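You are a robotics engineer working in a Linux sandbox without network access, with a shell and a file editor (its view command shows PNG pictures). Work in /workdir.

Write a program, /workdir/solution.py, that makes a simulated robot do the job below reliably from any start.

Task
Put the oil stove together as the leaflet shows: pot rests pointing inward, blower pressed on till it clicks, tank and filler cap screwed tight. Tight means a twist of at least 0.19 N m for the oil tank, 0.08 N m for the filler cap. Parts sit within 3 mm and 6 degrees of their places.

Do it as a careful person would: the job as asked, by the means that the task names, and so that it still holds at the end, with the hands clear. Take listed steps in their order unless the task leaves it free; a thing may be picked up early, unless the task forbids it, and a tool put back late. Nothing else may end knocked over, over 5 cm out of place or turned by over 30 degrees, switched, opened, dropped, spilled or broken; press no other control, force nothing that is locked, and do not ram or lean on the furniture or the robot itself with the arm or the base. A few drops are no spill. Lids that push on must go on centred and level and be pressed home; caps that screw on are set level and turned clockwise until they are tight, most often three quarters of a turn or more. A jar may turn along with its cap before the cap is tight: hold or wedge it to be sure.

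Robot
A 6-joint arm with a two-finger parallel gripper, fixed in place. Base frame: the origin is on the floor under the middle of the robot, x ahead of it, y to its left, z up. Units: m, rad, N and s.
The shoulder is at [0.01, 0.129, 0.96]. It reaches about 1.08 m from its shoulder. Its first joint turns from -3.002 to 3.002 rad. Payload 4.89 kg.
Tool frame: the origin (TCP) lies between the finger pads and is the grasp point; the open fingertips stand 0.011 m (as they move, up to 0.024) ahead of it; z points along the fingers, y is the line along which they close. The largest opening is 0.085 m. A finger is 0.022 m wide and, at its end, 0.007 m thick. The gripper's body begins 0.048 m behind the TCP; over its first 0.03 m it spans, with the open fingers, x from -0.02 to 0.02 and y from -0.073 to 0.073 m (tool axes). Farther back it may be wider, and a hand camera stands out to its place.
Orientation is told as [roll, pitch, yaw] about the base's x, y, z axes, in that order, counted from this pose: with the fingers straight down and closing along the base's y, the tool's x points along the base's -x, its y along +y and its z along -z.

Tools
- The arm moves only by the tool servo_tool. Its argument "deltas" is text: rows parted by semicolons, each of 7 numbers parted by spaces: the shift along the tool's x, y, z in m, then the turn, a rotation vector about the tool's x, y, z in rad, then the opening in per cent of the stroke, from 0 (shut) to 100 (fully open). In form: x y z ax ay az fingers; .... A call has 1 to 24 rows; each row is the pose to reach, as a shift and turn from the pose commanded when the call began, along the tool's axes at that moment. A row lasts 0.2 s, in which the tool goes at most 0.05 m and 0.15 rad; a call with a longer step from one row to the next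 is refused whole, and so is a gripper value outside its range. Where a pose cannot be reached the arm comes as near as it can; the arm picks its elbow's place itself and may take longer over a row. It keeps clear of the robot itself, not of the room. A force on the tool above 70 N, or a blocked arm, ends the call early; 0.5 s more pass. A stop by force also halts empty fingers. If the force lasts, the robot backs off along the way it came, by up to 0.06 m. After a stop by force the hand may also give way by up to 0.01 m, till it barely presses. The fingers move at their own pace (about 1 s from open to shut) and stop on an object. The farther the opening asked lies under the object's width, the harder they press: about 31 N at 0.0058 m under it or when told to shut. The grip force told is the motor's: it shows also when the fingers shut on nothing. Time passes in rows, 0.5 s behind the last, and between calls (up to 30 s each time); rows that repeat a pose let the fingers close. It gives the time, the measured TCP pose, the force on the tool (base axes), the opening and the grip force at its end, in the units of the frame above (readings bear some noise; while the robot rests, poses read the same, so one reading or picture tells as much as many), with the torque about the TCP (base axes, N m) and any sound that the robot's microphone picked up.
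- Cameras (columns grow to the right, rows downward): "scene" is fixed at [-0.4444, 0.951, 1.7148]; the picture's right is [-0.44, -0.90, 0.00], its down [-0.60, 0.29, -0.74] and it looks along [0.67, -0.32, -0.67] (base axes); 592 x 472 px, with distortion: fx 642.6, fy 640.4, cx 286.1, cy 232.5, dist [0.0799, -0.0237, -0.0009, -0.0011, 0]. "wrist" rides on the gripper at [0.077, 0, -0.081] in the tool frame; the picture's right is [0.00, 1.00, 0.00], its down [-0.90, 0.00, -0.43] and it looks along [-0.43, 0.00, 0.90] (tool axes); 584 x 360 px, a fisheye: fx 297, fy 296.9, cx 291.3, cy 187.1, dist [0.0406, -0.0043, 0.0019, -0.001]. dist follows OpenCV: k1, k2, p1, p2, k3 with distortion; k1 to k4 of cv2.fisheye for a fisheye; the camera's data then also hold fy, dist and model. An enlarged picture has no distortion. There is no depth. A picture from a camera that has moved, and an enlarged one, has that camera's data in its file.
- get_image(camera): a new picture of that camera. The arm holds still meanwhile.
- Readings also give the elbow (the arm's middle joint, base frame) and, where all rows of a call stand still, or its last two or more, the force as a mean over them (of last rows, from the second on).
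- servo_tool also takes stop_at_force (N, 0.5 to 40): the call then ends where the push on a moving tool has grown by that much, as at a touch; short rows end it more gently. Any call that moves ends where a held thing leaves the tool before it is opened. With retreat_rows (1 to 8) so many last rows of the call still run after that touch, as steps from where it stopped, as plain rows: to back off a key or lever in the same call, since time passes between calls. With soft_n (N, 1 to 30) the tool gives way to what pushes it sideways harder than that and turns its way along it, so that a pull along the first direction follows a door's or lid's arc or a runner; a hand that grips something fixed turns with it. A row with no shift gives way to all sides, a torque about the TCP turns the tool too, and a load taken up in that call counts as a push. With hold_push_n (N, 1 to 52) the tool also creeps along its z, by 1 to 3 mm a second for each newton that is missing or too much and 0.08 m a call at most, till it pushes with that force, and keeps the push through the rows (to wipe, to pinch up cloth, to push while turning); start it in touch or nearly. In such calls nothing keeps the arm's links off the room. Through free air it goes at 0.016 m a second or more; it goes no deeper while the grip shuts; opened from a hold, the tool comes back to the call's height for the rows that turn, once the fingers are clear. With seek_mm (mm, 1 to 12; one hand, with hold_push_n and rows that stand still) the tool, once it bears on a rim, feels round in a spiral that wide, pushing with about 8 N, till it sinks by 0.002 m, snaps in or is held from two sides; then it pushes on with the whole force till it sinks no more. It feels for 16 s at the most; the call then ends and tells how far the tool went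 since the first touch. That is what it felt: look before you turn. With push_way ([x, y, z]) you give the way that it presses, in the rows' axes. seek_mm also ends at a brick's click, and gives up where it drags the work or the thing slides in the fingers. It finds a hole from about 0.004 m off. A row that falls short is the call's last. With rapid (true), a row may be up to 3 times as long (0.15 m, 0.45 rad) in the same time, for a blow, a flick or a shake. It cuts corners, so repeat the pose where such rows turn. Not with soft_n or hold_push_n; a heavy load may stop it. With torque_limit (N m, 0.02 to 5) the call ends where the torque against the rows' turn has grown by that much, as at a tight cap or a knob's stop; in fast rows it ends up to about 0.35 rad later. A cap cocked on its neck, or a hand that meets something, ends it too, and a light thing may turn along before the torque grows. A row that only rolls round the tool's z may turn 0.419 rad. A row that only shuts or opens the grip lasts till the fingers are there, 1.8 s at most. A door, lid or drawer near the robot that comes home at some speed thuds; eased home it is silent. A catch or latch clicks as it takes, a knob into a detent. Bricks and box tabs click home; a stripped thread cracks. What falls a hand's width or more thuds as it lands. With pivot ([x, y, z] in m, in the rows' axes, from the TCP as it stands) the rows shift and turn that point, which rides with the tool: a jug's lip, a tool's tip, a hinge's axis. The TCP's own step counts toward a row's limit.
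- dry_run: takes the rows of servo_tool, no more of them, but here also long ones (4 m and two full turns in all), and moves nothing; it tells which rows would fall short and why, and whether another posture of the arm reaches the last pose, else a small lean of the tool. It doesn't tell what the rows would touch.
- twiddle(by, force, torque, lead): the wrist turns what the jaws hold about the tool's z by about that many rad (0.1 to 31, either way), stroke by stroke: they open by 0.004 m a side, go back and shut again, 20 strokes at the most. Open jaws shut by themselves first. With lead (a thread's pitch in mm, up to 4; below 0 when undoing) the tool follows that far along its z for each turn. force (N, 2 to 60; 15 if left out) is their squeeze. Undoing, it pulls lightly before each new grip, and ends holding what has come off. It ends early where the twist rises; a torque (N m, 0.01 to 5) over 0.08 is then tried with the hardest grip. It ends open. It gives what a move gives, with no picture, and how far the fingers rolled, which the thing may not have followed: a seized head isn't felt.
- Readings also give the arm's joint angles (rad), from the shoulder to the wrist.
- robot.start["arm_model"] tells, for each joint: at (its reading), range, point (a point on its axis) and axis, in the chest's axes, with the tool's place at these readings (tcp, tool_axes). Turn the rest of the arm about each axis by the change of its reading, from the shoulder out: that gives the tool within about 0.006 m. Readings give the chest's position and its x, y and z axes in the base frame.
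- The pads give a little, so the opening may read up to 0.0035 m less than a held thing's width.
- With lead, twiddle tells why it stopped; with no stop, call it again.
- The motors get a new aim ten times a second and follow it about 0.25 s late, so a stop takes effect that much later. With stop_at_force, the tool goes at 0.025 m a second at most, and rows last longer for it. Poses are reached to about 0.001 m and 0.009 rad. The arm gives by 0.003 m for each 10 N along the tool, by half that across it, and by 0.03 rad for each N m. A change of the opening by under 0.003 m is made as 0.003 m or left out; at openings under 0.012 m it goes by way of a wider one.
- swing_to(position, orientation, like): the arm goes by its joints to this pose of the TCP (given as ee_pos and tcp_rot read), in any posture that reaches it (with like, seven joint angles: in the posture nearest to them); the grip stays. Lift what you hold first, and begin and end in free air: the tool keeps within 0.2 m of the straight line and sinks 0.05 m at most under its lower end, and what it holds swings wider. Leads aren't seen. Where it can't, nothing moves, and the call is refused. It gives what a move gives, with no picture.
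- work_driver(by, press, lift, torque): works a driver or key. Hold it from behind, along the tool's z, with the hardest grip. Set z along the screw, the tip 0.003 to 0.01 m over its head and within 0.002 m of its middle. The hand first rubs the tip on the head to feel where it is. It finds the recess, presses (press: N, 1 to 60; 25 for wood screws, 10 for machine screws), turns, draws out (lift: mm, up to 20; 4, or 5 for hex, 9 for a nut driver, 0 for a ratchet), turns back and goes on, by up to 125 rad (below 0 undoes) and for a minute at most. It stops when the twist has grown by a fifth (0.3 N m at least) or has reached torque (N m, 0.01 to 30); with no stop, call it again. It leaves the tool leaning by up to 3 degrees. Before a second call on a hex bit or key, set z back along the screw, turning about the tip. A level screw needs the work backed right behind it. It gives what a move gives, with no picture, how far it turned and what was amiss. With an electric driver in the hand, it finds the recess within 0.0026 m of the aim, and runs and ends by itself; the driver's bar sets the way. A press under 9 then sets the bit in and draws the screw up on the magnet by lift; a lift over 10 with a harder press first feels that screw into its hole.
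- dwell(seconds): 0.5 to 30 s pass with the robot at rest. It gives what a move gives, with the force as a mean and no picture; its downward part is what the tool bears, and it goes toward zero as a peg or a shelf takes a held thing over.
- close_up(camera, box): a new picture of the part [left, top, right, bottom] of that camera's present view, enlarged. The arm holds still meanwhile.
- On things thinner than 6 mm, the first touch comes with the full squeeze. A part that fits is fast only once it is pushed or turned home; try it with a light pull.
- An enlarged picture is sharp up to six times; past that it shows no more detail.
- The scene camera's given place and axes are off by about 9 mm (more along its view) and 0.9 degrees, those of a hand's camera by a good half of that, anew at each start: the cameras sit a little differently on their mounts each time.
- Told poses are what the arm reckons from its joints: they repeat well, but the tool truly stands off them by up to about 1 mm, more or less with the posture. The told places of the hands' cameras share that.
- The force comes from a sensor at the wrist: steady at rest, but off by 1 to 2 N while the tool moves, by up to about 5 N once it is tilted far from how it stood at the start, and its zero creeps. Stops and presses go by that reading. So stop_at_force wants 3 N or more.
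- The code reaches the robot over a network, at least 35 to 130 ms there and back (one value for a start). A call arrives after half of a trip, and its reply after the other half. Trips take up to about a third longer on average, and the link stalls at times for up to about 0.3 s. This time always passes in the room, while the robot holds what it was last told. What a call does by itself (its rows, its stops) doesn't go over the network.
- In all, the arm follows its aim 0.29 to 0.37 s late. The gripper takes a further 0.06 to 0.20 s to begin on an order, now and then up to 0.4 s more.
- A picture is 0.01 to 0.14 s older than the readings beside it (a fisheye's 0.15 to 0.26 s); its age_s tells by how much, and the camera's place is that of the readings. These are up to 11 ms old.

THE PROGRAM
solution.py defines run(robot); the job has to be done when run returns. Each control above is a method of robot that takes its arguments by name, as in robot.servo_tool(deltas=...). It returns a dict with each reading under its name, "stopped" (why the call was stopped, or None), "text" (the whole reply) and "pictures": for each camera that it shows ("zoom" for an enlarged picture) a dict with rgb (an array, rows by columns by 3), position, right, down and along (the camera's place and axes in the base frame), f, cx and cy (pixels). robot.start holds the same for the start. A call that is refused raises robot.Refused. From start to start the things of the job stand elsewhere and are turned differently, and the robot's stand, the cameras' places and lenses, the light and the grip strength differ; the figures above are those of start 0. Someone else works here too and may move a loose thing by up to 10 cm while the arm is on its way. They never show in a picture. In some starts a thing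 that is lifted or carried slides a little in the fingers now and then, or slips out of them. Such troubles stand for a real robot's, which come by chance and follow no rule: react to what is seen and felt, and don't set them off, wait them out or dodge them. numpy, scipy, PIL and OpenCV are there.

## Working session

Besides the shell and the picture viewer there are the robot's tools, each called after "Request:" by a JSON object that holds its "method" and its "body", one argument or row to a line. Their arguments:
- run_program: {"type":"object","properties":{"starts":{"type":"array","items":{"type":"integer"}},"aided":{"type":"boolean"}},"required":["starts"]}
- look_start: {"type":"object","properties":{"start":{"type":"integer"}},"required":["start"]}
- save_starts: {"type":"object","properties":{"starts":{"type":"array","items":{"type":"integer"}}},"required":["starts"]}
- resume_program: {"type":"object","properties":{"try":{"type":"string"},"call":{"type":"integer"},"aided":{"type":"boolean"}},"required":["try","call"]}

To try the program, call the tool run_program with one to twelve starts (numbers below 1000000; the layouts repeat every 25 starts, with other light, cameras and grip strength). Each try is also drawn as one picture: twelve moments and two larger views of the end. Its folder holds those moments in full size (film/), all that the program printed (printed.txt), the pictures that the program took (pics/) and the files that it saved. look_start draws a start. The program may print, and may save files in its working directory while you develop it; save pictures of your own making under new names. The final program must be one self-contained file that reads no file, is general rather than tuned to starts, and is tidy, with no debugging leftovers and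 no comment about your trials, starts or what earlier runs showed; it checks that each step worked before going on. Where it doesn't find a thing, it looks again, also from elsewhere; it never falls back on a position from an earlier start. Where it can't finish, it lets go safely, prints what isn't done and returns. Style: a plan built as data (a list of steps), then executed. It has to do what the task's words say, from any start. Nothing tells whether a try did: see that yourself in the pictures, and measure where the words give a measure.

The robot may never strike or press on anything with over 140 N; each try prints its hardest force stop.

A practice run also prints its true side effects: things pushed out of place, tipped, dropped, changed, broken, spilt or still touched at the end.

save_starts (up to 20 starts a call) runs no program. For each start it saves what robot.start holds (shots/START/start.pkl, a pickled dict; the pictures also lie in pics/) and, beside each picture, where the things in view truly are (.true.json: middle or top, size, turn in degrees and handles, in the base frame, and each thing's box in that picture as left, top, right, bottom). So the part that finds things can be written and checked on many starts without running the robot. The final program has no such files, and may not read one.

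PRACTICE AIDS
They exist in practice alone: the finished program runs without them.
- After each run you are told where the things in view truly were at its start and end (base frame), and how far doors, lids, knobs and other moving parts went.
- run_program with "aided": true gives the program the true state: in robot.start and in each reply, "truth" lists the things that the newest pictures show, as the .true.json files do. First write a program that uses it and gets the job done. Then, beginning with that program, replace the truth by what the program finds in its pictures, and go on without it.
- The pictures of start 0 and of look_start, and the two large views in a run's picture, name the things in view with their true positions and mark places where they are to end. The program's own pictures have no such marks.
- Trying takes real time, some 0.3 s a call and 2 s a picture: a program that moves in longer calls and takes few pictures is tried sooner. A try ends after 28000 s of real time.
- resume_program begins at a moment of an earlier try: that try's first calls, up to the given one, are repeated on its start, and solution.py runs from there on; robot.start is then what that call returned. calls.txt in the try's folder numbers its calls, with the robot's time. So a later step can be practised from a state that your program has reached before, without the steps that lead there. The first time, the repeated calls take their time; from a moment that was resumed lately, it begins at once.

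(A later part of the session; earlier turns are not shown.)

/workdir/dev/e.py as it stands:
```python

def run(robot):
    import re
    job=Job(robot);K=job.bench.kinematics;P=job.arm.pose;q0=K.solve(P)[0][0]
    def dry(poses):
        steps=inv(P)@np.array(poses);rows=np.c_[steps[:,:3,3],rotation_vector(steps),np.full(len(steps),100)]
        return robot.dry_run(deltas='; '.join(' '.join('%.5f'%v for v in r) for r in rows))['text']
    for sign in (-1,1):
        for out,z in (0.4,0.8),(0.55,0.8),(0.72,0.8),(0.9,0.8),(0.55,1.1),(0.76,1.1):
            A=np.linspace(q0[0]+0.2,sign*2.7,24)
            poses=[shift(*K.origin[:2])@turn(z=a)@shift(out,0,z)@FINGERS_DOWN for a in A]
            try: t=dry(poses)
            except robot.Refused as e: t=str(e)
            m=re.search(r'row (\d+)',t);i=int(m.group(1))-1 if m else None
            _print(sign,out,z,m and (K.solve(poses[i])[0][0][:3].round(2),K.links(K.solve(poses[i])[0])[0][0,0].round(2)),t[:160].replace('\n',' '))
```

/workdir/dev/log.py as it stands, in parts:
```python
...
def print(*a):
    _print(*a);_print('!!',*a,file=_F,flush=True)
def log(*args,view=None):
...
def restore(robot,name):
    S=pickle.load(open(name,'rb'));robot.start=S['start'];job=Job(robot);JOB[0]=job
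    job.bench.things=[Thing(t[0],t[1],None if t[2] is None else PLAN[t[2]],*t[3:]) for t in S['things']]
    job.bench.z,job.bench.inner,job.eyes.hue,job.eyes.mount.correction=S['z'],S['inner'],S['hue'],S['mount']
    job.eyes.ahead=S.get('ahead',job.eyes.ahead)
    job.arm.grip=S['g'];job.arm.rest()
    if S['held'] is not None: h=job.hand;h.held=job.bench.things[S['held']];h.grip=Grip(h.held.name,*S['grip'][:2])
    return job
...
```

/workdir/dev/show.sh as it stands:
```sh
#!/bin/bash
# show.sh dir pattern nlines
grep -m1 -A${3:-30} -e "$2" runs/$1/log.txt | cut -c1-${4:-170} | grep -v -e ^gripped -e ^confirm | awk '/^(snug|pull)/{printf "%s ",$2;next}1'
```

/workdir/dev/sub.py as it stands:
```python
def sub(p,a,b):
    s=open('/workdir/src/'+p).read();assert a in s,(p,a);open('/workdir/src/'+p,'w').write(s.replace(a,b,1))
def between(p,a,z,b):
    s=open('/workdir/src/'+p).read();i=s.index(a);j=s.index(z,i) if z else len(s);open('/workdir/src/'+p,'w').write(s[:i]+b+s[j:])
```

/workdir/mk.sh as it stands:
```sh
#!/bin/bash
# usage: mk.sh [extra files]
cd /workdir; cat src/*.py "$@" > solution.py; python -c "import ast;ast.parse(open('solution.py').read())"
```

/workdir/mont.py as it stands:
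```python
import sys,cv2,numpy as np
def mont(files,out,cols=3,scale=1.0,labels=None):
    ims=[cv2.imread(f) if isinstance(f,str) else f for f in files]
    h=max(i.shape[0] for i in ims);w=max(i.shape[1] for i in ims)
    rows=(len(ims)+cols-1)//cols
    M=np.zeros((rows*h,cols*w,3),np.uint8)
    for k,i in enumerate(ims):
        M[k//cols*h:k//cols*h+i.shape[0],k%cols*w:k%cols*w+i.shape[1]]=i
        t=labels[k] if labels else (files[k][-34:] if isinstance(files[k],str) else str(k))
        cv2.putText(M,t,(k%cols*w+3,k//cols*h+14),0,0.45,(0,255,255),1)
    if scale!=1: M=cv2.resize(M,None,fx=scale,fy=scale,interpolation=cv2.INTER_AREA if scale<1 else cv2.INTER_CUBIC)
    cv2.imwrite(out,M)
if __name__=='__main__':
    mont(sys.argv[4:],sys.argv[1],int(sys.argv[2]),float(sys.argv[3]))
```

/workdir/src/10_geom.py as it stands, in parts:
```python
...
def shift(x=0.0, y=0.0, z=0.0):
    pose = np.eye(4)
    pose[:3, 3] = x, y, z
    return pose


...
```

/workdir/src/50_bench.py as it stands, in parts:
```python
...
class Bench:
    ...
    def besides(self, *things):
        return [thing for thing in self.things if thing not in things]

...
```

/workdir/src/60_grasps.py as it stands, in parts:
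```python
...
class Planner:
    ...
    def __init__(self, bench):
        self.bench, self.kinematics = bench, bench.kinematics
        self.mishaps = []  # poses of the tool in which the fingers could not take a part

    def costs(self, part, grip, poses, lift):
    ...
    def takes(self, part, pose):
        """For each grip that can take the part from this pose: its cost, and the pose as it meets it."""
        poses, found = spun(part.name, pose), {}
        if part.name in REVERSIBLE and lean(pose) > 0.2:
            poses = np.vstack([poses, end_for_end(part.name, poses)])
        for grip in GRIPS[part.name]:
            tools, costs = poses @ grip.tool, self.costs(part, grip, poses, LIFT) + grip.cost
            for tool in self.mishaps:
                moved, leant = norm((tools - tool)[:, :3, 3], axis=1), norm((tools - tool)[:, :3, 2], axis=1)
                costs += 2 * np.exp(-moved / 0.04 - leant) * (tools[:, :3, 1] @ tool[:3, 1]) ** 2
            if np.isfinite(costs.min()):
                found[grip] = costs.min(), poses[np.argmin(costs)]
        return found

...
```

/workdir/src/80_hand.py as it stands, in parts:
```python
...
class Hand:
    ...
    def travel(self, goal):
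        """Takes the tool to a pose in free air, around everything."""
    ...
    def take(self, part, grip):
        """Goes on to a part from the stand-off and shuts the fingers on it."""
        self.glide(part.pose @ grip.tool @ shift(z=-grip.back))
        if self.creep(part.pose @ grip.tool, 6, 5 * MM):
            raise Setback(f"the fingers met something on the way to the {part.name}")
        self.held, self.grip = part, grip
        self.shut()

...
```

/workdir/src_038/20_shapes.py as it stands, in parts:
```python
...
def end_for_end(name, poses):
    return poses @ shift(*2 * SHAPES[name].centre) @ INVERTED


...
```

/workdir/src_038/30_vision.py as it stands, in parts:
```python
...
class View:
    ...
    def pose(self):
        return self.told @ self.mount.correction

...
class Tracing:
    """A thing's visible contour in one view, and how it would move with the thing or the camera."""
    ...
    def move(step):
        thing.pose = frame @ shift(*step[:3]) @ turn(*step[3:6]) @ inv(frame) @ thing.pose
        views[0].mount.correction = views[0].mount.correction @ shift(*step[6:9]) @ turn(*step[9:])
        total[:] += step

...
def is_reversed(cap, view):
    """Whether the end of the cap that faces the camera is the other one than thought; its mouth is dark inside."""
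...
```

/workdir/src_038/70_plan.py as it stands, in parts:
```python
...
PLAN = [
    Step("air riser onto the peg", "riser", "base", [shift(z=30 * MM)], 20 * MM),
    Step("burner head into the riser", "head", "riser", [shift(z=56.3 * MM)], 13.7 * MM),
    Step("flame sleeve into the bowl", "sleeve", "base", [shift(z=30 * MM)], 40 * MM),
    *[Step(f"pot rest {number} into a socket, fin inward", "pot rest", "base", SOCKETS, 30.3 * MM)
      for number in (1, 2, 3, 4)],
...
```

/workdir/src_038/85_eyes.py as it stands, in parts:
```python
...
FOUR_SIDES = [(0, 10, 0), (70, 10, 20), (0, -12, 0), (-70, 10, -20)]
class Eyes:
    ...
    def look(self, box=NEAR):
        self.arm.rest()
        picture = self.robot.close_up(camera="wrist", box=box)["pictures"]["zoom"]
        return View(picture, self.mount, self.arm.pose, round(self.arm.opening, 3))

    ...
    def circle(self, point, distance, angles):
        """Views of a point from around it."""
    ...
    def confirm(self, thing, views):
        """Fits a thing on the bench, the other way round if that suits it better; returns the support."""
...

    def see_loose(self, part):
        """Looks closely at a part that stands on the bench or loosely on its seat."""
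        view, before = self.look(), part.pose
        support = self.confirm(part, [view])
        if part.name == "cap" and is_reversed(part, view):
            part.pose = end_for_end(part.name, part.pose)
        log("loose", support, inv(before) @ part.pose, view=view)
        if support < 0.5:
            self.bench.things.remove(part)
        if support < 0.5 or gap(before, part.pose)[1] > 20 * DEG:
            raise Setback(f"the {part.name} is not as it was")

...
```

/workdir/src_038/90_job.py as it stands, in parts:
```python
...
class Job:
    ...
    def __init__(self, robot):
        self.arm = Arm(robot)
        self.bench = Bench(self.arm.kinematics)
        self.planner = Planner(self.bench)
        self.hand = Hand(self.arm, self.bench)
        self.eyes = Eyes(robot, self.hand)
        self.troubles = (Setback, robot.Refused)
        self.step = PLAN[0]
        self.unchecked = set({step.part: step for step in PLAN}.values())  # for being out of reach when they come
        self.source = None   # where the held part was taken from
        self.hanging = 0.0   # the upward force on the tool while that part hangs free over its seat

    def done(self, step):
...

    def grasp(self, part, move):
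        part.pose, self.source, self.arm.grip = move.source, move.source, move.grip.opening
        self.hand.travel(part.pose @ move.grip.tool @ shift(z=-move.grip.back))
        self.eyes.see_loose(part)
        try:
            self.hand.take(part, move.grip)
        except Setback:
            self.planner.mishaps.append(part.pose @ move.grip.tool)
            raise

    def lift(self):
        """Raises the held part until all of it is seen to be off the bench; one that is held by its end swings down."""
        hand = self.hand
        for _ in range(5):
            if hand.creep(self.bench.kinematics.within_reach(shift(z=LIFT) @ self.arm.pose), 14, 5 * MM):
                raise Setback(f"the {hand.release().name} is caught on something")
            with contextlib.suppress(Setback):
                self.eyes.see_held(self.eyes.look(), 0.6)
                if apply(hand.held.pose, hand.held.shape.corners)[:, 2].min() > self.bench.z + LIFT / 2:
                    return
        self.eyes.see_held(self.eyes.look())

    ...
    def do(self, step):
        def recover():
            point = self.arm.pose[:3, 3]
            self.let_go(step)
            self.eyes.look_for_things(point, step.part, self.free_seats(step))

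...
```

```bash
cd /workdir; dev/show.sh 039_start99 '^lost' 40 150; echo; dev/show.sh 039_start96 'calibrated' 12 200;  dev/show.sh 039_start96 '== pot rest 4' 25 150
```

```text
lost <645.6 261.5 779.1 mm 0.0 -0.1 10.5 deg> stopped in row 21: the held thing left the tool; the commanded pose is now the measured one 0.0144 
!! pot rest 3 into a socket, fin inward: the pot rest slipped out of the fingers
found pot rest False <610.1 230.6 752.1 mm -91.7 -51.6 -91.6 deg>
missing [] #44
move True <645.9 109.9 739.8 mm -0.0 -0.1 122.3 deg> <0.0 0.0 93.6 mm 180.0 -0.0 0.0 deg> <667.3 344.9 796.4 mm 0.0 -0.0 140.7 deg>
loose 0.9137 <0.1 0.1 -0.6 mm 0.0 -0.0 0.1 deg> #45
held [0.932 0.936 0.936 0.936] <0.5 0.1 0.4 mm -0.4 0.1 0.1 deg> #46
held [0.766 0.886 0.94 0.94] <-0.2 -0.0 6.5 mm 0.3 -1.3 0.0 deg> #47
carrier [0.5 0.475 0.475] 71 <-0.2 0.2 -0.0 mm 0.0 0.0 0.0 deg> #48
held [0.916 0.92 0.92 0.92] <-0.0 -0.1 -0.0 mm 0.1 0.1 -0.0 deg> #49
carrier [0.468 0.448 0.266] 64 <-0.3 -0.3 -0.0 mm 0.0 0.0 0.0 deg> #50
inserted <0.1 -0.1 -0.2 mm 0.3 -0.3 -0.2 deg> [0.1 0.9 -0.3]
carrier [0.517 0.499 0.499] 74 <-0.1 0.2 0.0 mm 0.0 0.0 0.0 deg> #51
seated pot rest [0.906 0.906] <0.2 -0.1 -0.1 mm 0.0 -0.2 -0.0 deg> #52
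== pot rest 4 into a socket, fin inward : 412.7
move False <610.1 230.6 752.1 mm -91.7 -51.6 -91.6 deg> <55.7 0.0 96.9 mm 0.0 -80.0 0.0 deg> <680.9 218.6 752.0 mm 15.2 -89.1 15.2 deg>
loose 0 <0.0 -0.0 0.0 mm -0.0 -0.0 0.0 deg> #53
!! pot rest 4 into a socket, fin inward: the pot rest is not as it was
found pot rest False <610.5 230.1 751.6 mm -91.4 -51.8 -91.3 deg>
missing [] #54
move False <610.5 230.1 751.6 mm -91.4 -51.8 -91.3 deg> <55.7 0.0 96.9 mm 0.0 -80.0 0.0 deg> <680.9 218.6 752.0 mm 15.2 -89.1 15.2 deg>
loose 0 <0.0 0.0 0.0 mm -0.0 -0.0 0.0 deg> #55
!! pot rest 4 into a socket, fin inward: the pot rest is not as it was
found pot rest False <610.5 230.5 751.9 mm -91.5 -51.7 -91.5 deg>
missing [] #56
move False <610.5 230.5 751.9 mm -91.5 -51.7 -91.5 deg> <55.7 0.0 96.9 mm 0.0 -80.0 0.0 deg> <680.9 218.6 752.0 mm 15.2 -89.1 15.2 deg>
loose 0 <0.0 0.0 0.0 mm -0.0 -0.0 -0.0 deg> #57
!! pot rest 4 into a socket, fin inward: the pot rest is not as it was
found pot rest False <609.9 229.4 751.7 mm -91.4 -51.7 -91.4 deg>
missing [] #58
move False <609.9 229.4 751.7 mm -91.4 -51.7 -91.4 deg> <55.7 0.0 96.9 mm 0.0 -80.0 0.0 deg> <680.9 218.6 752.0 mm 15.2 -89.1 15.2 deg>
loose 0 <0.0 -0.0 0.0 mm 0.0 -0.0 -0.0 deg> #59
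!! pot rest 4 into a socket, fin inward: the pot rest is not as it was
found pot rest False <609.9 229.3 751.6 mm -91.5 -51.7 -91.4 deg>
missing [] #60

calibrated [0.798 0.805 0.806 0.743 0.804 0.813] <596.7 547.2 741.6 mm -0.1 -0.0 -42.8 deg> <-0.9 1.2 12.0 mm 0.4 0.0 -0.1 deg>
found leaflet False <803.9 678.4 742.9 mm -0.1 0.0 46.6 deg>
found block False <818.2 309.1 739.5 mm 0.0 0.0 45.0 deg>
found sleeve False <392.4 780.0 739.1 mm -0.1 0.0 3.6 deg>
found tank False <205.4 812.5 766.8 mm 77.1 63.9 -77.1 deg>
found blower False <384.7 414.2 766.3 mm -33.6 85.5 33.5 deg>
found head False <557.1 830.0 739.0 mm -0.0 0.0 -1.8 deg>
found pot rest False <795.4 157.0 739.4 mm 0.0 -0.0 -123.3 deg> <692.8 215.2 739.3 mm -0.0 -0.1 156.3 deg> <894.9 237.1 739.2 mm -0.0 -0.0 37.8 deg>
found riser False <303.6 618.7 739.3 mm -0.0 0.0 -8.0 deg>
found cap False <578.6 336.6 739.9 mm -0.0 -0.0 -1.5 deg>
missing ['pot rest'] #1
found pot rest False
missing ['pot rest'] #2
== pot rest 4 into a socket, fin inward : 433.1
!! pot rest 4 into a socket, fin inward: the pot rest is not to be seen
found pot rest False
missing ['pot rest'] #51
on seat? 0.1835 <-3.1 1.6 4.5 mm 2.3 3.7 -0.6 deg> #52
found pot rest False <774.8 644.0 739.0 mm 0.0 -0.0 16.2 deg>
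missing [] #53
missing [] #54
move False <774.8 644.0 739.0 mm 0.0 -0.0 16.2 deg> <-2.9 0.0 93.1 mm 177.3 -0.0 31.3 deg> <313.9 638.2 739.6 mm -0.0 -0.0 -120.0 deg>
loose 0.8858 <-0.4 0.5 -0.2 mm 0.0 0.1 179.5 deg> #55
!! pot rest 4 into a socket, fin inward: the pot rest is not as it was
missing [] #56
move True <774.3 644.3 738.8 mm 0.0 -0.1 -164.3 deg> <41.1 -0.0 117.7 mm -179.3 0.0 15.7 deg> <534.8 604.3 796.1 mm -0.0 -0.1 -42.8 deg>
loose 0.7714 <-0.5 0.3 0.2 mm -0.0 0.0 0.4 deg> #57
held [0.783 0.782 0.777 0.789] <0.4 -0.0 0.1 mm 0.3 0.1 0.1 deg> #58
held [0.758 0.791 0.753 0.772] <-0.5 0.0 -0.3 mm -0.2 -0.0 -0.1 deg> #59
carrier [0.751 0.672 0.686] 128 <0.0 0.1 0.1 mm 0.0 0.0 0.0 deg> #60
held [0.851 0.854 0.853 0.853] <0.3 -0.1 -0.2 mm -0.3 0.4 0.2 deg> #61
carrier [0.619 0.585 0.605] 111 <-0.3 -0.1 0.0 mm 0.0 0.0 0.0 deg> #62
inserted <0.1 0.6 0.4 mm 0.0 0.4 -0.0 deg> [-0.9 -1.7 7.8]
carrier [0.486 0.499 0.49] 75 <0.3 0.0 0.2 mm 0.0 -0.0 0.0 deg> #63
seated pot rest [0.867 0.864] <-0.3 0.5 -0.2 mm -0.1 -0.0 -0.0 deg> #64
== blower pressed onto the spigot : 629.6
```

```bash
cd /workdir; cat src/30_vision.py
```

```text
# -------------------------------------------------------------------------------------- vision

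SURE = 0.55  # the share of a thing's contour that has to be seen before it is believed


def camera_pose(picture):
    pose = shift(*picture["position"])
    axes = np.c_[picture["right"], picture["down"], picture["along"]]
    pose[:3, :3] = Rotation.from_matrix(axes).as_matrix()
    return pose


class Mount:
    """How the hand's camera really sits, as a correction to the pose that the robot tells."""

    def __init__(self):
        self.correction = np.eye(4)


class View:
    """An enlarged, undistorted picture from the hand's camera."""

    def __init__(self, picture, mount, tool, opening):
        self.rgb, self.mount, self.tool = picture["rgb"], mount, tool
        self.told, self.focal = camera_pose(picture), picture["f"]
        self.middle = np.array([picture["cx"], picture["cy"]]) - 0.5
        self.fingers = hand_spheres(opening)[0]
        self.light = np.uint16(65535 * cv2.GaussianBlur((np.float32(self.rgb) / 255) ** 2.2, (0, 0), 0.7))

    @property
    def pose(self):
        return self.told @ self.mount.correction

    def project(self, points):
        local = apply(inv(self.pose), points)
        return self.focal * local[..., :2] / np.maximum(local[..., 2:], 1e-3) + self.middle

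    def clear(self):
        """The pixels that the fingers leave free."""
        mask = np.ones(self.rgb.shape[:2], np.uint8)
        centres = apply(self.tool, self.fingers[:, :3])
        depths = apply(inv(self.pose), centres)[:, 2]
        for pixel, depth, radius in zip(self.project(centres), depths, self.fingers[:, 3]):
            if depth > 0.04:
                cv2.circle(mask, tuple(pixel.astype(int)), int(self.focal * (1.15 * radius + 4 * MM) / depth), 0, -1)
        return mask

    def frames(self, points):
        pixels = self.project(points)
        return ((pixels > 6) & (pixels < np.array(self.rgb.shape[1::-1]) - 7)).all(axis=1)

    def shows(self, points, blockers):
        """Which points are in the picture, and hidden neither by the fingers nor by a blocker."""
        shown, eye = self.frames(points), self.pose[:3, 3]
        lengths = norm(points - eye, axis=1, keepdims=True)
        spheres = apply(self.tool, self.fingers[:, :3]) - eye
        along = (points - eye) / lengths @ spheres.T
        grazing = np.sum(spheres ** 2, axis=1) - along ** 2 < (self.fingers[:, 3] + 2 * MM) ** 2
        shown &= ~(grazing & (along < lengths + 8 * MM)).any(axis=1)
        for blocker in blockers:
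            back = inv(blocker.pose)
            shown[shown] = ~blocker.shape.hides(apply(back, eye), apply(back, points[shown]))
        return shown

    def edges_across(self, pixels, normals, reach):
        """Strength (0 to 1) and exact offset of the edges met along each normal, pixel by pixel."""
        offsets = np.arange(-reach - 2, reach + 3)
        lines = pixels[:, None] + normals[:, None] * offsets[:, None]
        tangents = normals[:, None, ::-1] * [1, -1]
        strips = [cv2.remap(self.light, (lines + side * tangents).astype(np.float32), None, cv2.INTER_LINEAR,
                            borderMode=cv2.BORDER_REPLICATE) / np.float32(65535) for side in (-2, 0, 2)]
        mean = sum(strips) / 3
        steps = mean[:, 2:] - mean[:, :-2]
        scale = 116 / (mean[:, 1:-1] + 0.002) ** 0.55
        across = norm(steps * scale, axis=2)[:, 1:-1]
        aslant = norm((strips[2] - strips[0])[:, 1:-1] * scale, axis=2)[:, 1:-1]
        slope = norm(steps, axis=2)
        before, here, after = slope[:, :-2], slope[:, 1:-1], slope[:, 2:]
        contrast = np.maximum(across - 0.7 * aslant - 2.5, 0)
        strength = ((here >= before) & (here > after)) * contrast / (contrast + 7)
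        nudge = np.clip(0.5 * (before - after) / np.minimum(before - 2 * here + after, -1e-9), -0.5, 0.5)
        return strength, offsets[2:-2] + nudge


class Tracing:
    """A thing's visible contour in one view, and how it would move with the thing or the camera."""

    def __init__(self, thing, view, others, budget):
        shape = thing.shape
        chosen = shape.contours(apply(inv(thing.pose), view.pose[:3, 3]))
        chosen = chosen[view.frames(apply(thing.pose, shape.edge_points[chosen]))]
        chosen = chosen[::len(chosen) // (2 * budget) + 1]
        chosen = chosen[view.shows(apply(thing.pose, shape.edge_points[chosen]), [thing, *others])]
        self.thing, self.view = thing, view
        self.points, self.ways = shape.edge_points[chosen], shape.edge_ways[chosen]

    def update(self, frame):
        """Projects the contour; the rates are pixels along the normal per unit of each freedom."""
        view, pose = self.view, self.thing.pose
        points = apply(pose, self.points)
        self.pixels = view.project(points)
        tangents = view.project(apply(pose, self.points + 0.01 * self.ways)) - self.pixels
        self.normals = tangents[:, ::-1] * [1, -1] / (norm(tangents, axis=1, keepdims=True) + 1e-12)
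        local = apply(inv(view.pose), points)
        pull = np.c_[view.focal * self.normals, -np.sum(self.normals * (self.pixels - view.middle), axis=1)]
        pull /= local[:, 2:]
        self.camera_rates = -np.c_[pull, np.cross(local, pull)]
        pull = pull @ view.pose[:3, :3].T @ frame[:3, :3]
        self.rates = np.c_[pull, np.cross(apply(inv(frame), points), pull)]
        self.per_mm = view.focal * MM / np.median(local[:, 2])

    def match(self, window):
        """Offset to the likeliest edge within about the window (pixels), and its weight."""
        strength, offsets = self.view.edges_across(self.pixels, self.normals, int(2 * window) + 1)
        rows, best = np.arange(len(offsets)), np.argmax(strength * np.exp(-0.5 * (offsets / window) ** 2), axis=1)
        return offsets[rows, best], strength[rows, best]


def best_guess(tracings, spread):
    """Searches the whole spread for the shift and turn that puts the contours on edges."""
    rates = np.vstack([tracing.rates for tracing in tracings]) * spread
    scatter = np.sqrt(np.mean(np.sum(rates ** 2, axis=1)))
    reach = int(np.clip(3 * scatter, 4, 110))
    strength = np.vstack([t.view.edges_across(t.pixels, t.normals, reach)[0] for t in tracings])
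    pick = slice(None, None, len(rates) // 450 + 1)
    rates, strength = rates[pick], np.pad(strength[pick], ((0, 0), (1, 1)))
    rows, dice = np.arange(len(rates)), np.random.default_rng(0)
    leaders = np.zeros((1, 6))
    for width in (1.0, 0.4, 0.18, 0.08):
        blur = max(0.8, 0.15 * scatter * width)
        soft = cv2.GaussianBlur(maximum_filter(strength, (1, 2 * int(blur) + 1)), (2 * int(3 * blur) + 1, 1), blur)
        guesses = np.vstack([leaders, leaders[dice.integers(len(leaders), size=2500)]
                             + 1.2 * width * dice.normal(size=(2500, 6))])
        columns = np.clip(np.rint(guesses @ rates.T).astype(int) + reach + 1, 0, 2 * reach + 2)
        merit = soft[rows, columns].mean(axis=1) - 0.002 * np.sum(guesses ** 2, axis=1)
        leaders = guesses[np.argsort(-merit)[:int(40 * width) + 2]]
    return leaders[0] * spread


def fit(thing, views, others, spread, frame=None, camera_spread=None):
    """Moves a thing onto its edges in the views; returns the share of its contour that was found.

    The spread is how far it may be off along and about the frame's axes (by default the room's
    axes, at its middle).  With a camera spread, the camera's mount is corrected as well.
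    """
    frame = shift(*thing.centre) if frame is None else frame
    spread = np.r_[spread, np.full(6, 1e-9) if camera_spread is None else camera_spread]
    total, budget = np.zeros(12), 500 // min(len(views), 4)

    def trace():
        tracings = [Tracing(thing, view, others, budget) for view in views]
        return [tracing for tracing in tracings if len(tracing.points) >= 12]

    def move(step):
        thing.pose = frame @ shift(*step[:3]) @ turn(*step[3:6]) @ inv(frame) @ thing.pose
        views[0].mount.correction = views[0].mount.correction @ shift(*step[6:9]) @ turn(*step[9:])
        total[:] += step

    tracings = trace()
    if not tracings:
        return 0.0
    for tracing in tracings:
        tracing.update(frame)
    move(np.r_[best_guess(tracings, spread[:6]), np.zeros(6)])
    tracings = trace()
    if not tracings:
        return 0.0
    for width in (2, 1.5, 1, 0.7, 0.5, 0.4) if camera_spread is None else (5, 5, 4, 3, 3, 2, 2, 1.5, 1, 1, 0.7, 0.7):
        rates, offsets, weights, windows = [], [], [], []
        for tracing in tracings:
            tracing.update(frame)
            window = max(width * tracing.per_mm, 1 + width / 2)
            offset, strength = tracing.match(window)
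            rates.append(np.c_[tracing.rates, tracing.camera_rates] * spread)
            offsets.append(offset)
            weights.append(strength * 30 / max(len(offset), 60) / max(0.1 * tracing.per_mm, 0.3) ** 2)
            windows.append(np.full(len(offset), window))
        rates, offsets, weights, windows = map(np.concatenate, (rates, offsets, weights, windows))
        step = np.zeros(12)
        for _ in range(5):
            robust = rates.T * weights / (1 + (2 * (offsets - rates @ step) / windows) ** 2) ** 2
            step = np.linalg.solve(robust @ rates + np.eye(12), robust @ offsets - total / spread)
        move(step * spread)
    found = (weights > 0) * np.minimum(1, 2 * np.concatenate([t.match(2.0)[1] for t in tracings]))
    return float(np.sum(found * (abs(offsets - rates @ step) < 1.2 * windows)) / max(len(found), 120))


def tints(view):
    """Redness, blueness and brightness of each pixel, on a log scale."""
    logs = np.log(cv2.GaussianBlur(view.rgb.astype(np.float32), (0, 0), 1) + 8)
    return np.dstack([logs[..., 0] - logs[..., 1], logs[..., 2] - logs[..., 1], logs[..., 1]])


def bench_hue(views):
    """Redness and blueness of the bench top, which is the yellowest large area in the views."""
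    pixels = np.vstack([tints(view)[::4, ::4].reshape(-1, 3) for view in views])
    pixels = pixels[pixels[:, 2] > 4.5]
    return np.median(pixels[abs(pixels[:, 1] - np.percentile(pixels[:, 1], 18)) < 0.025, :2], axis=0)


def paint_maps(view, hue):
    """For each paint, how much each pixel looks like it; colours count relative to the bench's."""
    red, blue, bright = np.moveaxis(tints(view) - np.float32([*hue, 0]), 2, 0)
    alike = (abs(red) < 0.03) & (abs(blue) < 0.035) & (bright > 4.3)
    bright = bright - (np.median(bright[alike]) if alike.mean() > 0.03 else 5.2)

    def above(value, level, softness):
        return np.clip(0.5 + (value - level) / softness, 0, 1)

    bench = above(red, -0.027, 0.025) * above(-red, -0.11, 0.05) * above(-abs(blue + 0.015), -0.055, 0.02)
    bench = cv2.morphologyEx(bench * above(bright, -0.5, 0.25), cv2.MORPH_OPEN, np.ones((7, 7), np.uint8))
    neutral = above(-red, -0.06, 0.05) * above(red, -0.2, 0.1) * above(-abs(blue - 0.07), -0.2, 0.1) * (1 - bench)
    paper = neutral * above(bright, -0.2, 0.3)
    return {"bench": bench, "grey": neutral - 0.6 * paper, "paper": paper,
            "red": above(red, 0.38, 0.1) * above(blue, -0.25, 0.1),
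            "blue": above(blue, 0.33, 0.1), "brass": above(-blue, 0.3, 0.2) * above(-red, -0.4, 0.1),
            "wood": above(-abs(red - 0.2), -0.12, 0.05) * above(-abs(blue), -0.2, 0.1)}


class Carving:
    """The room just over the bench as cells, carved away wherever a view sees bench behind them."""

    CELL, LAYER, LAYERS = 4 * MM, 8 * MM, 14

    def __init__(self, views, hue, bench_z):
        stations = np.array([view.tool[:2, 3] for view in views])
        self.low, self.bench_z = stations.min(axis=0) - 0.4, bench_z
        size = tuple(np.ceil((np.ptp(stations, axis=0) + 0.8) / self.CELL).astype(int))
        cells = (self.LAYERS, size[1], size[0])
        sums, barest = {}, np.zeros(cells, np.float32)
        for view in views:
            clear = view.clear()
            maps = {name: np.float32(value * clear) for name, value in {"seen": 1, **paint_maps(view, hue)}.items()}
            lens = np.array([[view.focal, 0, view.middle[0]], [0, view.focal, view.middle[1]], [0, 0, 1]])
            for layer in range(self.LAYERS):
                plane = inv(view.pose) @ shift(*self.low, bench_z + (layer + 0.5) * self.LAYER)
                plane = plane[:3, [0, 1, 3]] * [self.CELL, self.CELL, 1]
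                ahead = np.add.outer(plane[2, 1] * np.arange(size[1]), plane[2, 0] * np.arange(size[0])) > -plane[2, 2]
                for name, image in maps.items():
                    spread = ahead * cv2.warpPerspective(image, lens @ plane, size,
                                                         flags=cv2.INTER_LINEAR | cv2.WARP_INVERSE_MAP)
                    if name not in sums:
                        sums[name] = np.zeros(cells, np.float32)
                    sums[name][layer] += spread
                    if name == "bench":
                        barest[layer] = np.maximum(barest[layer], spread)
        seen = np.maximum(sums.pop("seen"), 1.5)
        _, patches, sizes, _ = cv2.connectedComponentsWithStats(np.uint8(barest[0] > 0.5))
        bare = np.uint8(patches == np.argmax(np.r_[0, sizes[1:, cv2.CC_STAT_AREA]]))
        self.top = cv2.fillConvexPoly(bare, cv2.convexHull(cv2.findNonZero(bare)), 1)
        solid = 1 - 0.4 * barest - 0.6 * np.minimum(2 * sums.pop("bench") / seen, barest)
        self.filled = {name: self.top * solid * np.sqrt(sums.pop(name) / seen) for name in list(sums)}

    def inner_places(self):
        """Places on the bench that are well inside its edges."""
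        rows, columns = np.nonzero(cv2.erode(self.top, np.ones((31, 31), np.uint8))[::5, ::5])
        return self.low + 5 * self.CELL * np.c_[columns, rows]

    def mean(self, volumes, points):
        """For each place on the bench, the mean of the volumes at these offsets from it."""
        height, width = self.top.shape
        total = np.zeros((height, width), np.float32)
        for volume, (x, y, z) in zip(volumes, points):
            layer, row, column = max(int(z / self.LAYER), 0), round(y / self.CELL), round(x / self.CELL)
            total[max(-row, 0):height - max(row, 0), max(-column, 0):width - max(column, 0)] += volume[
                layer, max(row, 0):height + min(row, 0), max(column, 0):width + min(column, 0)]
        return total / len(points)

    def explain(self, thing):
        """Takes a known thing out, so that nothing else is found in its place."""
        mask = np.zeros(self.top.shape, np.uint8)
        for solid in thing.shape.solids:
            corners = (apply(thing.pose, solid.reshape(-1, 3))[:, :2] - self.low) / self.CELL
            cv2.fillConvexPoly(mask, cv2.convexHull(np.rint(corners).astype(np.int32)), 1)
        top = int((apply(thing.pose, thing.shape.corners)[:, 2].max() - self.bench_z) / self.LAYER) + 1
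        for filled in self.filled.values():
            filled[:top, mask > 0] = 0

    def candidates(self, name, resting, count):
        """The likeliest poses of a thing that rests so, each with its merit."""
        shape, rest, dice = SHAPES[name], stance(name, resting), np.random.default_rng(0)
        skin = apply(rest, shape.skin)
        usable = np.flatnonzero((shape.paints != "") & (skin[:, 2] < self.LAYERS * self.LAYER))
        inner = dice.choice(usable, 110)
        ring = skin[dice.choice(usable, 3000)] + np.c_[dice.normal(0, 0.012, (3000, 2)), np.zeros(3000)]
        solids = [cv2.convexHull(apply(rest, s.reshape(-1, 3))[:, :2].astype(np.float32)) for s in shape.solids]
        outside = np.array([min(-cv2.pointPolygonTest(s, tuple(p[:2]), True) for s in solids) for p in ring])
        ring = ring[(outside > 6 * MM) & (outside < 16 * MM)][:70]
        inner = inner[np.argsort(skin[inner, 2])]
        volumes = [self.filled[paint] for paint in shape.paints[inner]]
        best, best_yaw = np.full(self.top.shape, -9, np.float32), np.zeros(self.top.shape)
        bearings = np.arctan2(*(np.indices(self.top.shape) * self.CELL + self.low[::-1, None, None]))
        for yaw in headings(name, resting, 72 if name in FIXTURES else 24):
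            points = apply(turn(z=yaw), skin[inner])
            lower, upper = self.mean(volumes[:40], points[:40]), self.mean(volumes[40:], points[40:])
            around = self.mean([volumes[len(volumes) // 2]] * len(ring), apply(turn(z=yaw), ring))
            merit = np.sqrt(abs(lower * upper)) - 0.9 * around
            if name == "leaflet":  # it is set up to face the robot
                merit[np.cos(bearings - yaw) < 0.75] = 0
            best_yaw[merit > best] = yaw
            best = np.maximum(best, merit)
        rows, columns = np.nonzero((best == maximum_filter(best, 7)) & (best > 0.08))
        found = []
        for row, column in sorted(zip(rows, columns), key=lambda cell: -best[cell])[:count]:
            place = shift(*self.low + self.CELL * np.array([column, row]), self.bench_z)
            found.append((float(best[row, column]), place @ turn(z=best_yaw[row, column]) @ rest))
        return found


def on_bench(reach, name=None, height=0.7 * MM):
    """The spread of a thing that rests on the bench within about this reach of where it is thought."""
    return np.array([reach, reach, height, 1e-3, 1e-3, min(0.15, 0.6 * reach / SHAPES[name].radius)])


def overlap(first, second):
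    """Whether two things would run into each other."""
    if norm(first.centre - second.centre) > first.shape.radius + second.shape.radius:
        return False
    distances = cKDTree(apply(first.pose, first.shape.skin)).query(apply(second.pose, second.shape.skin))[0]
    return np.mean(distances < 2.5 * MM) > 0.06


def best_views(thing, views, count=6):
    """The views that show a thing largest and nearest to their middle."""
    def rank(view):
        depth = apply(inv(view.pose), thing.centre)[2]
        return abs(depth) * (1 + (norm(view.project(thing.centre) - np.array(view.rgb.shape[:2]) / 2) / 260) ** 4)

    return sorted(views, key=rank)[:count]


def in_sight(thing, views, others):
    """The views that show at least half of a thing's contour."""
    def share(view):
        chosen = thing.shape.contours(apply(inv(thing.pose), view.pose[:3, 3]))
        points = apply(thing.pose, thing.shape.edge_points[chosen[::len(chosen) // 100 + 1]])
        return view.shows(points, [thing, *others]).sum() / max(np.sum(~thing.shape.hides(
            apply(inv(thing.pose), view.pose[:3, 3]), apply(inv(thing.pose), points))), 1)

    return [view for view in best_views(thing, views) if share(view) > 0.5]


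def support_of(thing, views, others):
    """How well the views bear out that a thing is about where it is thought to be."""
    return fit(Thing(thing.name, thing.pose), views, others, on_bench(2 * MM, thing.name, 1 * MM))


def lookalikes(thing, fin_ways=12):
    """The poses that a thing on the bench is easily taken to have: turned about the bulk of it."""
    pivot = shift(*apply(thing.pose, thing.shape.hub))
    count = fin_ways if thing.name == "pot rest" and lean(thing.pose) < 0.1 else 1 if thing.name == "leaflet" else 2
    return [pivot @ turn(z=yaw) @ inv(pivot) @ thing.pose for yaw in headings(thing.name, thing.pose, count)]


def is_reversed(cap, view):
    """Whether the end of the cap that faces the camera is the other one than thought; its mouth is dark inside."""
    sight = apply(inv(cap.pose), view.pose[:3, 3]) - cap.shape.centre
    top_shows = sight[2] > 0

    def brightness(radius):
        ring = np.c_[outline(24) * radius, np.full(24, 2 * cap.shape.centre[2] * top_shows)]
        columns, rows = np.int32(view.project(apply(cap.pose, ring))).T
        return np.median(view.light[rows, columns].sum(axis=1))

    if abs(sight[2]) < 0.3 * norm(sight) or not view.frames(apply(cap.pose, cap.shape.corners)).all():
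        return False
    return (brightness(10 * MM) < 0.65 * brightness(14.5 * MM)) == top_shows


def settle(thing, views, others, least, height=1 * MM):
    """Fits a roughly placed thing on the bench, giving up early if it is far from the least support."""
    for reach in [20 * MM] * (thing.name == "leaflet") + [5 * MM, 2 * MM]:
        support = fit(thing, views, others, on_bench(reach, thing.name, height))
        if support < 0.7 * least:
            break
    return support


def settle_leaning(thing, views, others, bench_z):
    """Fits a roughly placed part that may lean on something, or lie on top of it."""
    for reach in 14 * MM, 8 * MM, 4 * MM, 2 * MM:
        support = fit(thing, views, others, [reach] * 3 + [25 * reach] * 3)
    return support if apply(thing.pose, thing.shape.corners)[:, 2].min() > bench_z - 3 * MM else 0.0


def search(name, count, carving, views, known, least=SURE, height=1 * MM, leaning=False):
    """Finds up to so many things of one kind that the known things do not account for."""
    rated = []
    for resting in RESTING[name]:
        tries = 4 if resting is not UPRIGHT else count + 3 if name == "pot rest" else 10 + 10 * is_round(name)
        for merit, place in carving.candidates(name, resting, min(tries, 3) if leaning else tries):
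            for pose in lookalikes(Thing(name, place), 4 if leaning else 12):
                thing = Thing(name, pose)
                nearest = best_views(thing, views)
                support = (settle_leaning(thing, nearest, known, carving.bench_z) if leaning
                           else settle(thing, nearest, known, least, height))
                rated.append((support + 0.5 * merit, support, thing))
    chosen = []
    for rating, support, thing in sorted(rated, key=lambda entry: -entry[0]):
        if len(chosen) < count and support > least and not any(overlap(other, thing) for other in known + chosen):
            chosen.append(thing)
            carving.explain(thing)
    return chosen
```

```bash
cd /workdir; python mont.py v/a.png 3 0.75 runs/039_start99/o044.jpg runs/039_start99/o053.jpg runs/039_start99/o054.jpg runs/039_start96/o001.jpg runs/039_start96/o053.jpg runs/039_start96/o055.jpg; grep -n "held \[0.766" -A0 runs/039_start99/log.txt | head -2
```

```text
93:held [0.766 0.886 0.94 0.94] <-0.2 -0.0 6.5 mm 0.3 -1.3 0.0 deg> #47
```

View /workdir/v/a.png

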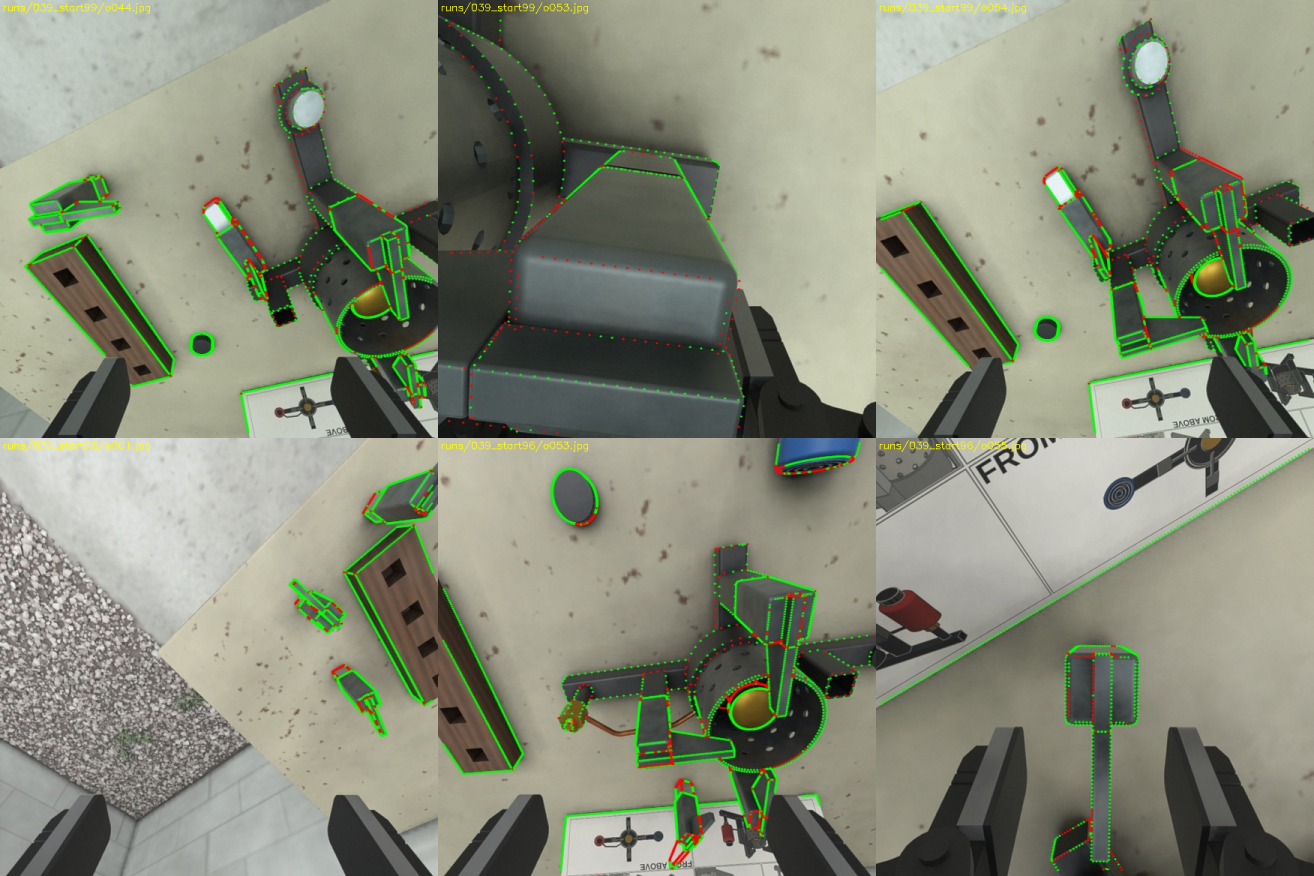

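```bash
cd /workdir; cat > /tmp/p8.py <<'EOF'
from sub import *
between('85_eyes.py','    def see_loose(','        if support < 0.5:\n','''    def see_loose(self, part):
        """Looks closely at a part that stands on the bench or loosely on its seat; from around it if it is hidden."""
        views, here, before = [self.look()], self.arm.pose, part.pose
        if len(Tracing(part, views[0], self.bench.besides(part), 500).points) < 120:
            views += self.circle(part.centre, 0.17, FOUR_SIDES)
            self.hand.travel(here)
        support = self.confirm(part, views)
        if part.name == "cap" and is_reversed(part, views[-1]):
            part.pose = end_for_end(part.name, part.pose)
        log("loose", support, len(views), inv(before) @ part.pose, view=views[-1])
''')
sub('60_grasps.py','''        self.mishaps = []  # poses of the tool in which the fingers could not take a part
''','''        self.mishaps = []  # poses of the tool in which taking a part came to nothing, each with the cost of a repeat
''')
sub('60_grasps.py','for tool in self.mishaps:','for tool, cost in self.mishaps:')
sub('60_grasps.py','costs += 2 * np.exp(-moved','costs += cost * np.exp(-moved')
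between('90_job.py','    def grasp(','    def lift(','''    def grasp(self, part, move):
        part.pose, self.source, self.arm.grip = move.source, move.source, move.grip.opening
        self.last_take = part.pose @ move.grip.tool
        self.hand.travel(self.last_take @ shift(z=-move.grip.back))
        self.eyes.see_loose(part)
        try:
            self.hand.take(part, move.grip)
        except Setback:
            self.planner.mishaps.append((self.last_take, 1.7))
            raise

''')
sub('90_job.py','''        self.source = None   # where the held part was taken from
        self.hanging = 0.0   # the upward force on the tool while that part hangs free over its seat
''','''        self.source = None          # where the newest part was taken from
        self.last_take = np.eye(4)  # the tool's pose there
        self.hanging = 0.0          # the upward force on the tool while that part hangs free over its seat
''')
sub('90_job.py','''            point = self.arm.pose[:3, 3]
''','''            point = self.arm.pose[:3, 3]
            self.planner.mishaps.append((self.last_take, 0.3))
''')
EOF
PYTHONPATH=dev python /tmp/p8.py; grep -n "grip.back))" src/90_job.py | head -3; grep -n '^==' runs/039_start99/log.txt; awk '$0 ~ /^ *[0-9]+/' runs/039_start99/calls.txt | awk '{print}' | grep -n -E " 41[23]\.[0-9]" | head -5; head -3 runs/039_start99/calls.txt | cut -c1-150
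```

```text
47:        self.hand.travel(self.last_take @ shift(z=-move.grip.back))
163:                hand.glide(self.arm.pose @ shift(z=-hand.grip.back))
13:== air riser onto the peg : 76.3
26:== burner head into the riser : 146.0
39:== flame sleeve into the bowl : 185.1
52:== pot rest 1 into a socket, fin inward : 233.5
65:== pot rest 2 into a socket, fin inward : 279.9
78:== pot rest 3 into a socket, fin inward : 319.1
100:== pot rest 4 into a socket, fin inward : 412.7
212:212 412.7 s dwell
213:213 412.8 s close_up
1 2.6 s servo_tool
2 3.6 s dwell
3 3.8 s close_up
```

```bash
cd /workdir; cat > dev/e8.py <<'EOF'

def run(robot):
    RUN,I,N=@ARGS@
    job=restore(robot,'/workdir/runs/%s/state%d.pkl'%(RUN,I))
    job.unchecked=set()
    for step in PLAN[I:I+N]: print(job.do(step))
EOF
sed "s/@ARGS@/'039_start99',6,1/" dev/e8.py > /tmp/e.py; ./mk.sh dev/log.py /tmp/e.py
```

```text
(no output)
```

Request:
{"method": "resume_program", "body": {
  "try": "039_start99",
  "call": 213
}}

```text
start 99: the program ran to its end; ended at 583 s after 92 calls; force stops 0; side effects: none; picture: runs/040_start99/film.png
truly, at the start (base frame, m): stove base middle [0.603, 0.398, 0.791], turned 51.0 degrees; air riser middle [0.587, 0.628, 0.775], turned -51.0 degrees; brass burner head middle [0.389, 0.469, 0.753], turned -98.0 degrees; flame sleeve middle [0.399, 0.813, 0.794], turned -119.0 degrees; pot rest middle [0.634, 0.128, 0.795], turned -58.0 degrees; pot rest middle [0.721, 0.28, 0.795], turned -142.0 degrees; pot rest middle [0.832, 0.049, 0.795], turned 9.0 degrees; pot rest middle [0.69, 0.176, 0.795], turned -146.0 degrees; battery blower middle [0.235, 0.571, 0.767], turned 91.0 degrees; oil tank middle [0.308, 0.638, 0.768], turned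 134.0 degrees; filler cap middle [0.819, 0.305, 0.747], turned -143.0 degrees; pot rest block middle [0.818, 0.168, 0.758], turned 45.0 degrees
truly, at the end (base frame, m): stove base middle [0.603, 0.398, 0.791], turned 51.0 degrees; brass burner head middle [0.602, 0.398, 0.842], turned -119.0 degrees; flame sleeve middle [0.603, 0.398, 0.826], turned -145.0 degrees; pot rest middle [0.651, 0.358, 0.852], turned -40.0 degrees; pot rest middle [0.564, 0.35, 0.852], turned -129.0 degrees; pot rest middle [0.642, 0.447, 0.852], turned 51.0 degrees; pot rest middle [0.554, 0.437, 0.852], turned 140.0 degrees; battery blower middle [0.235, 0.571, 0.767], turned 91.0 degrees; oil tank middle [0.308, 0.638, 0.768], turned 134.0 degrees; filler cap middle [0.819, 0.305, 0.747], turned -143.0 degrees; leaflet middle [0.834, 0.639, 0.873], turned -47.0 degrees; pot rest block middle [0.818, 0.168, 0.758], turned 45.0 degrees
True
```

```bash
cd /workdir; ./mk.sh dev/log.py
```

```text
(no output)
```

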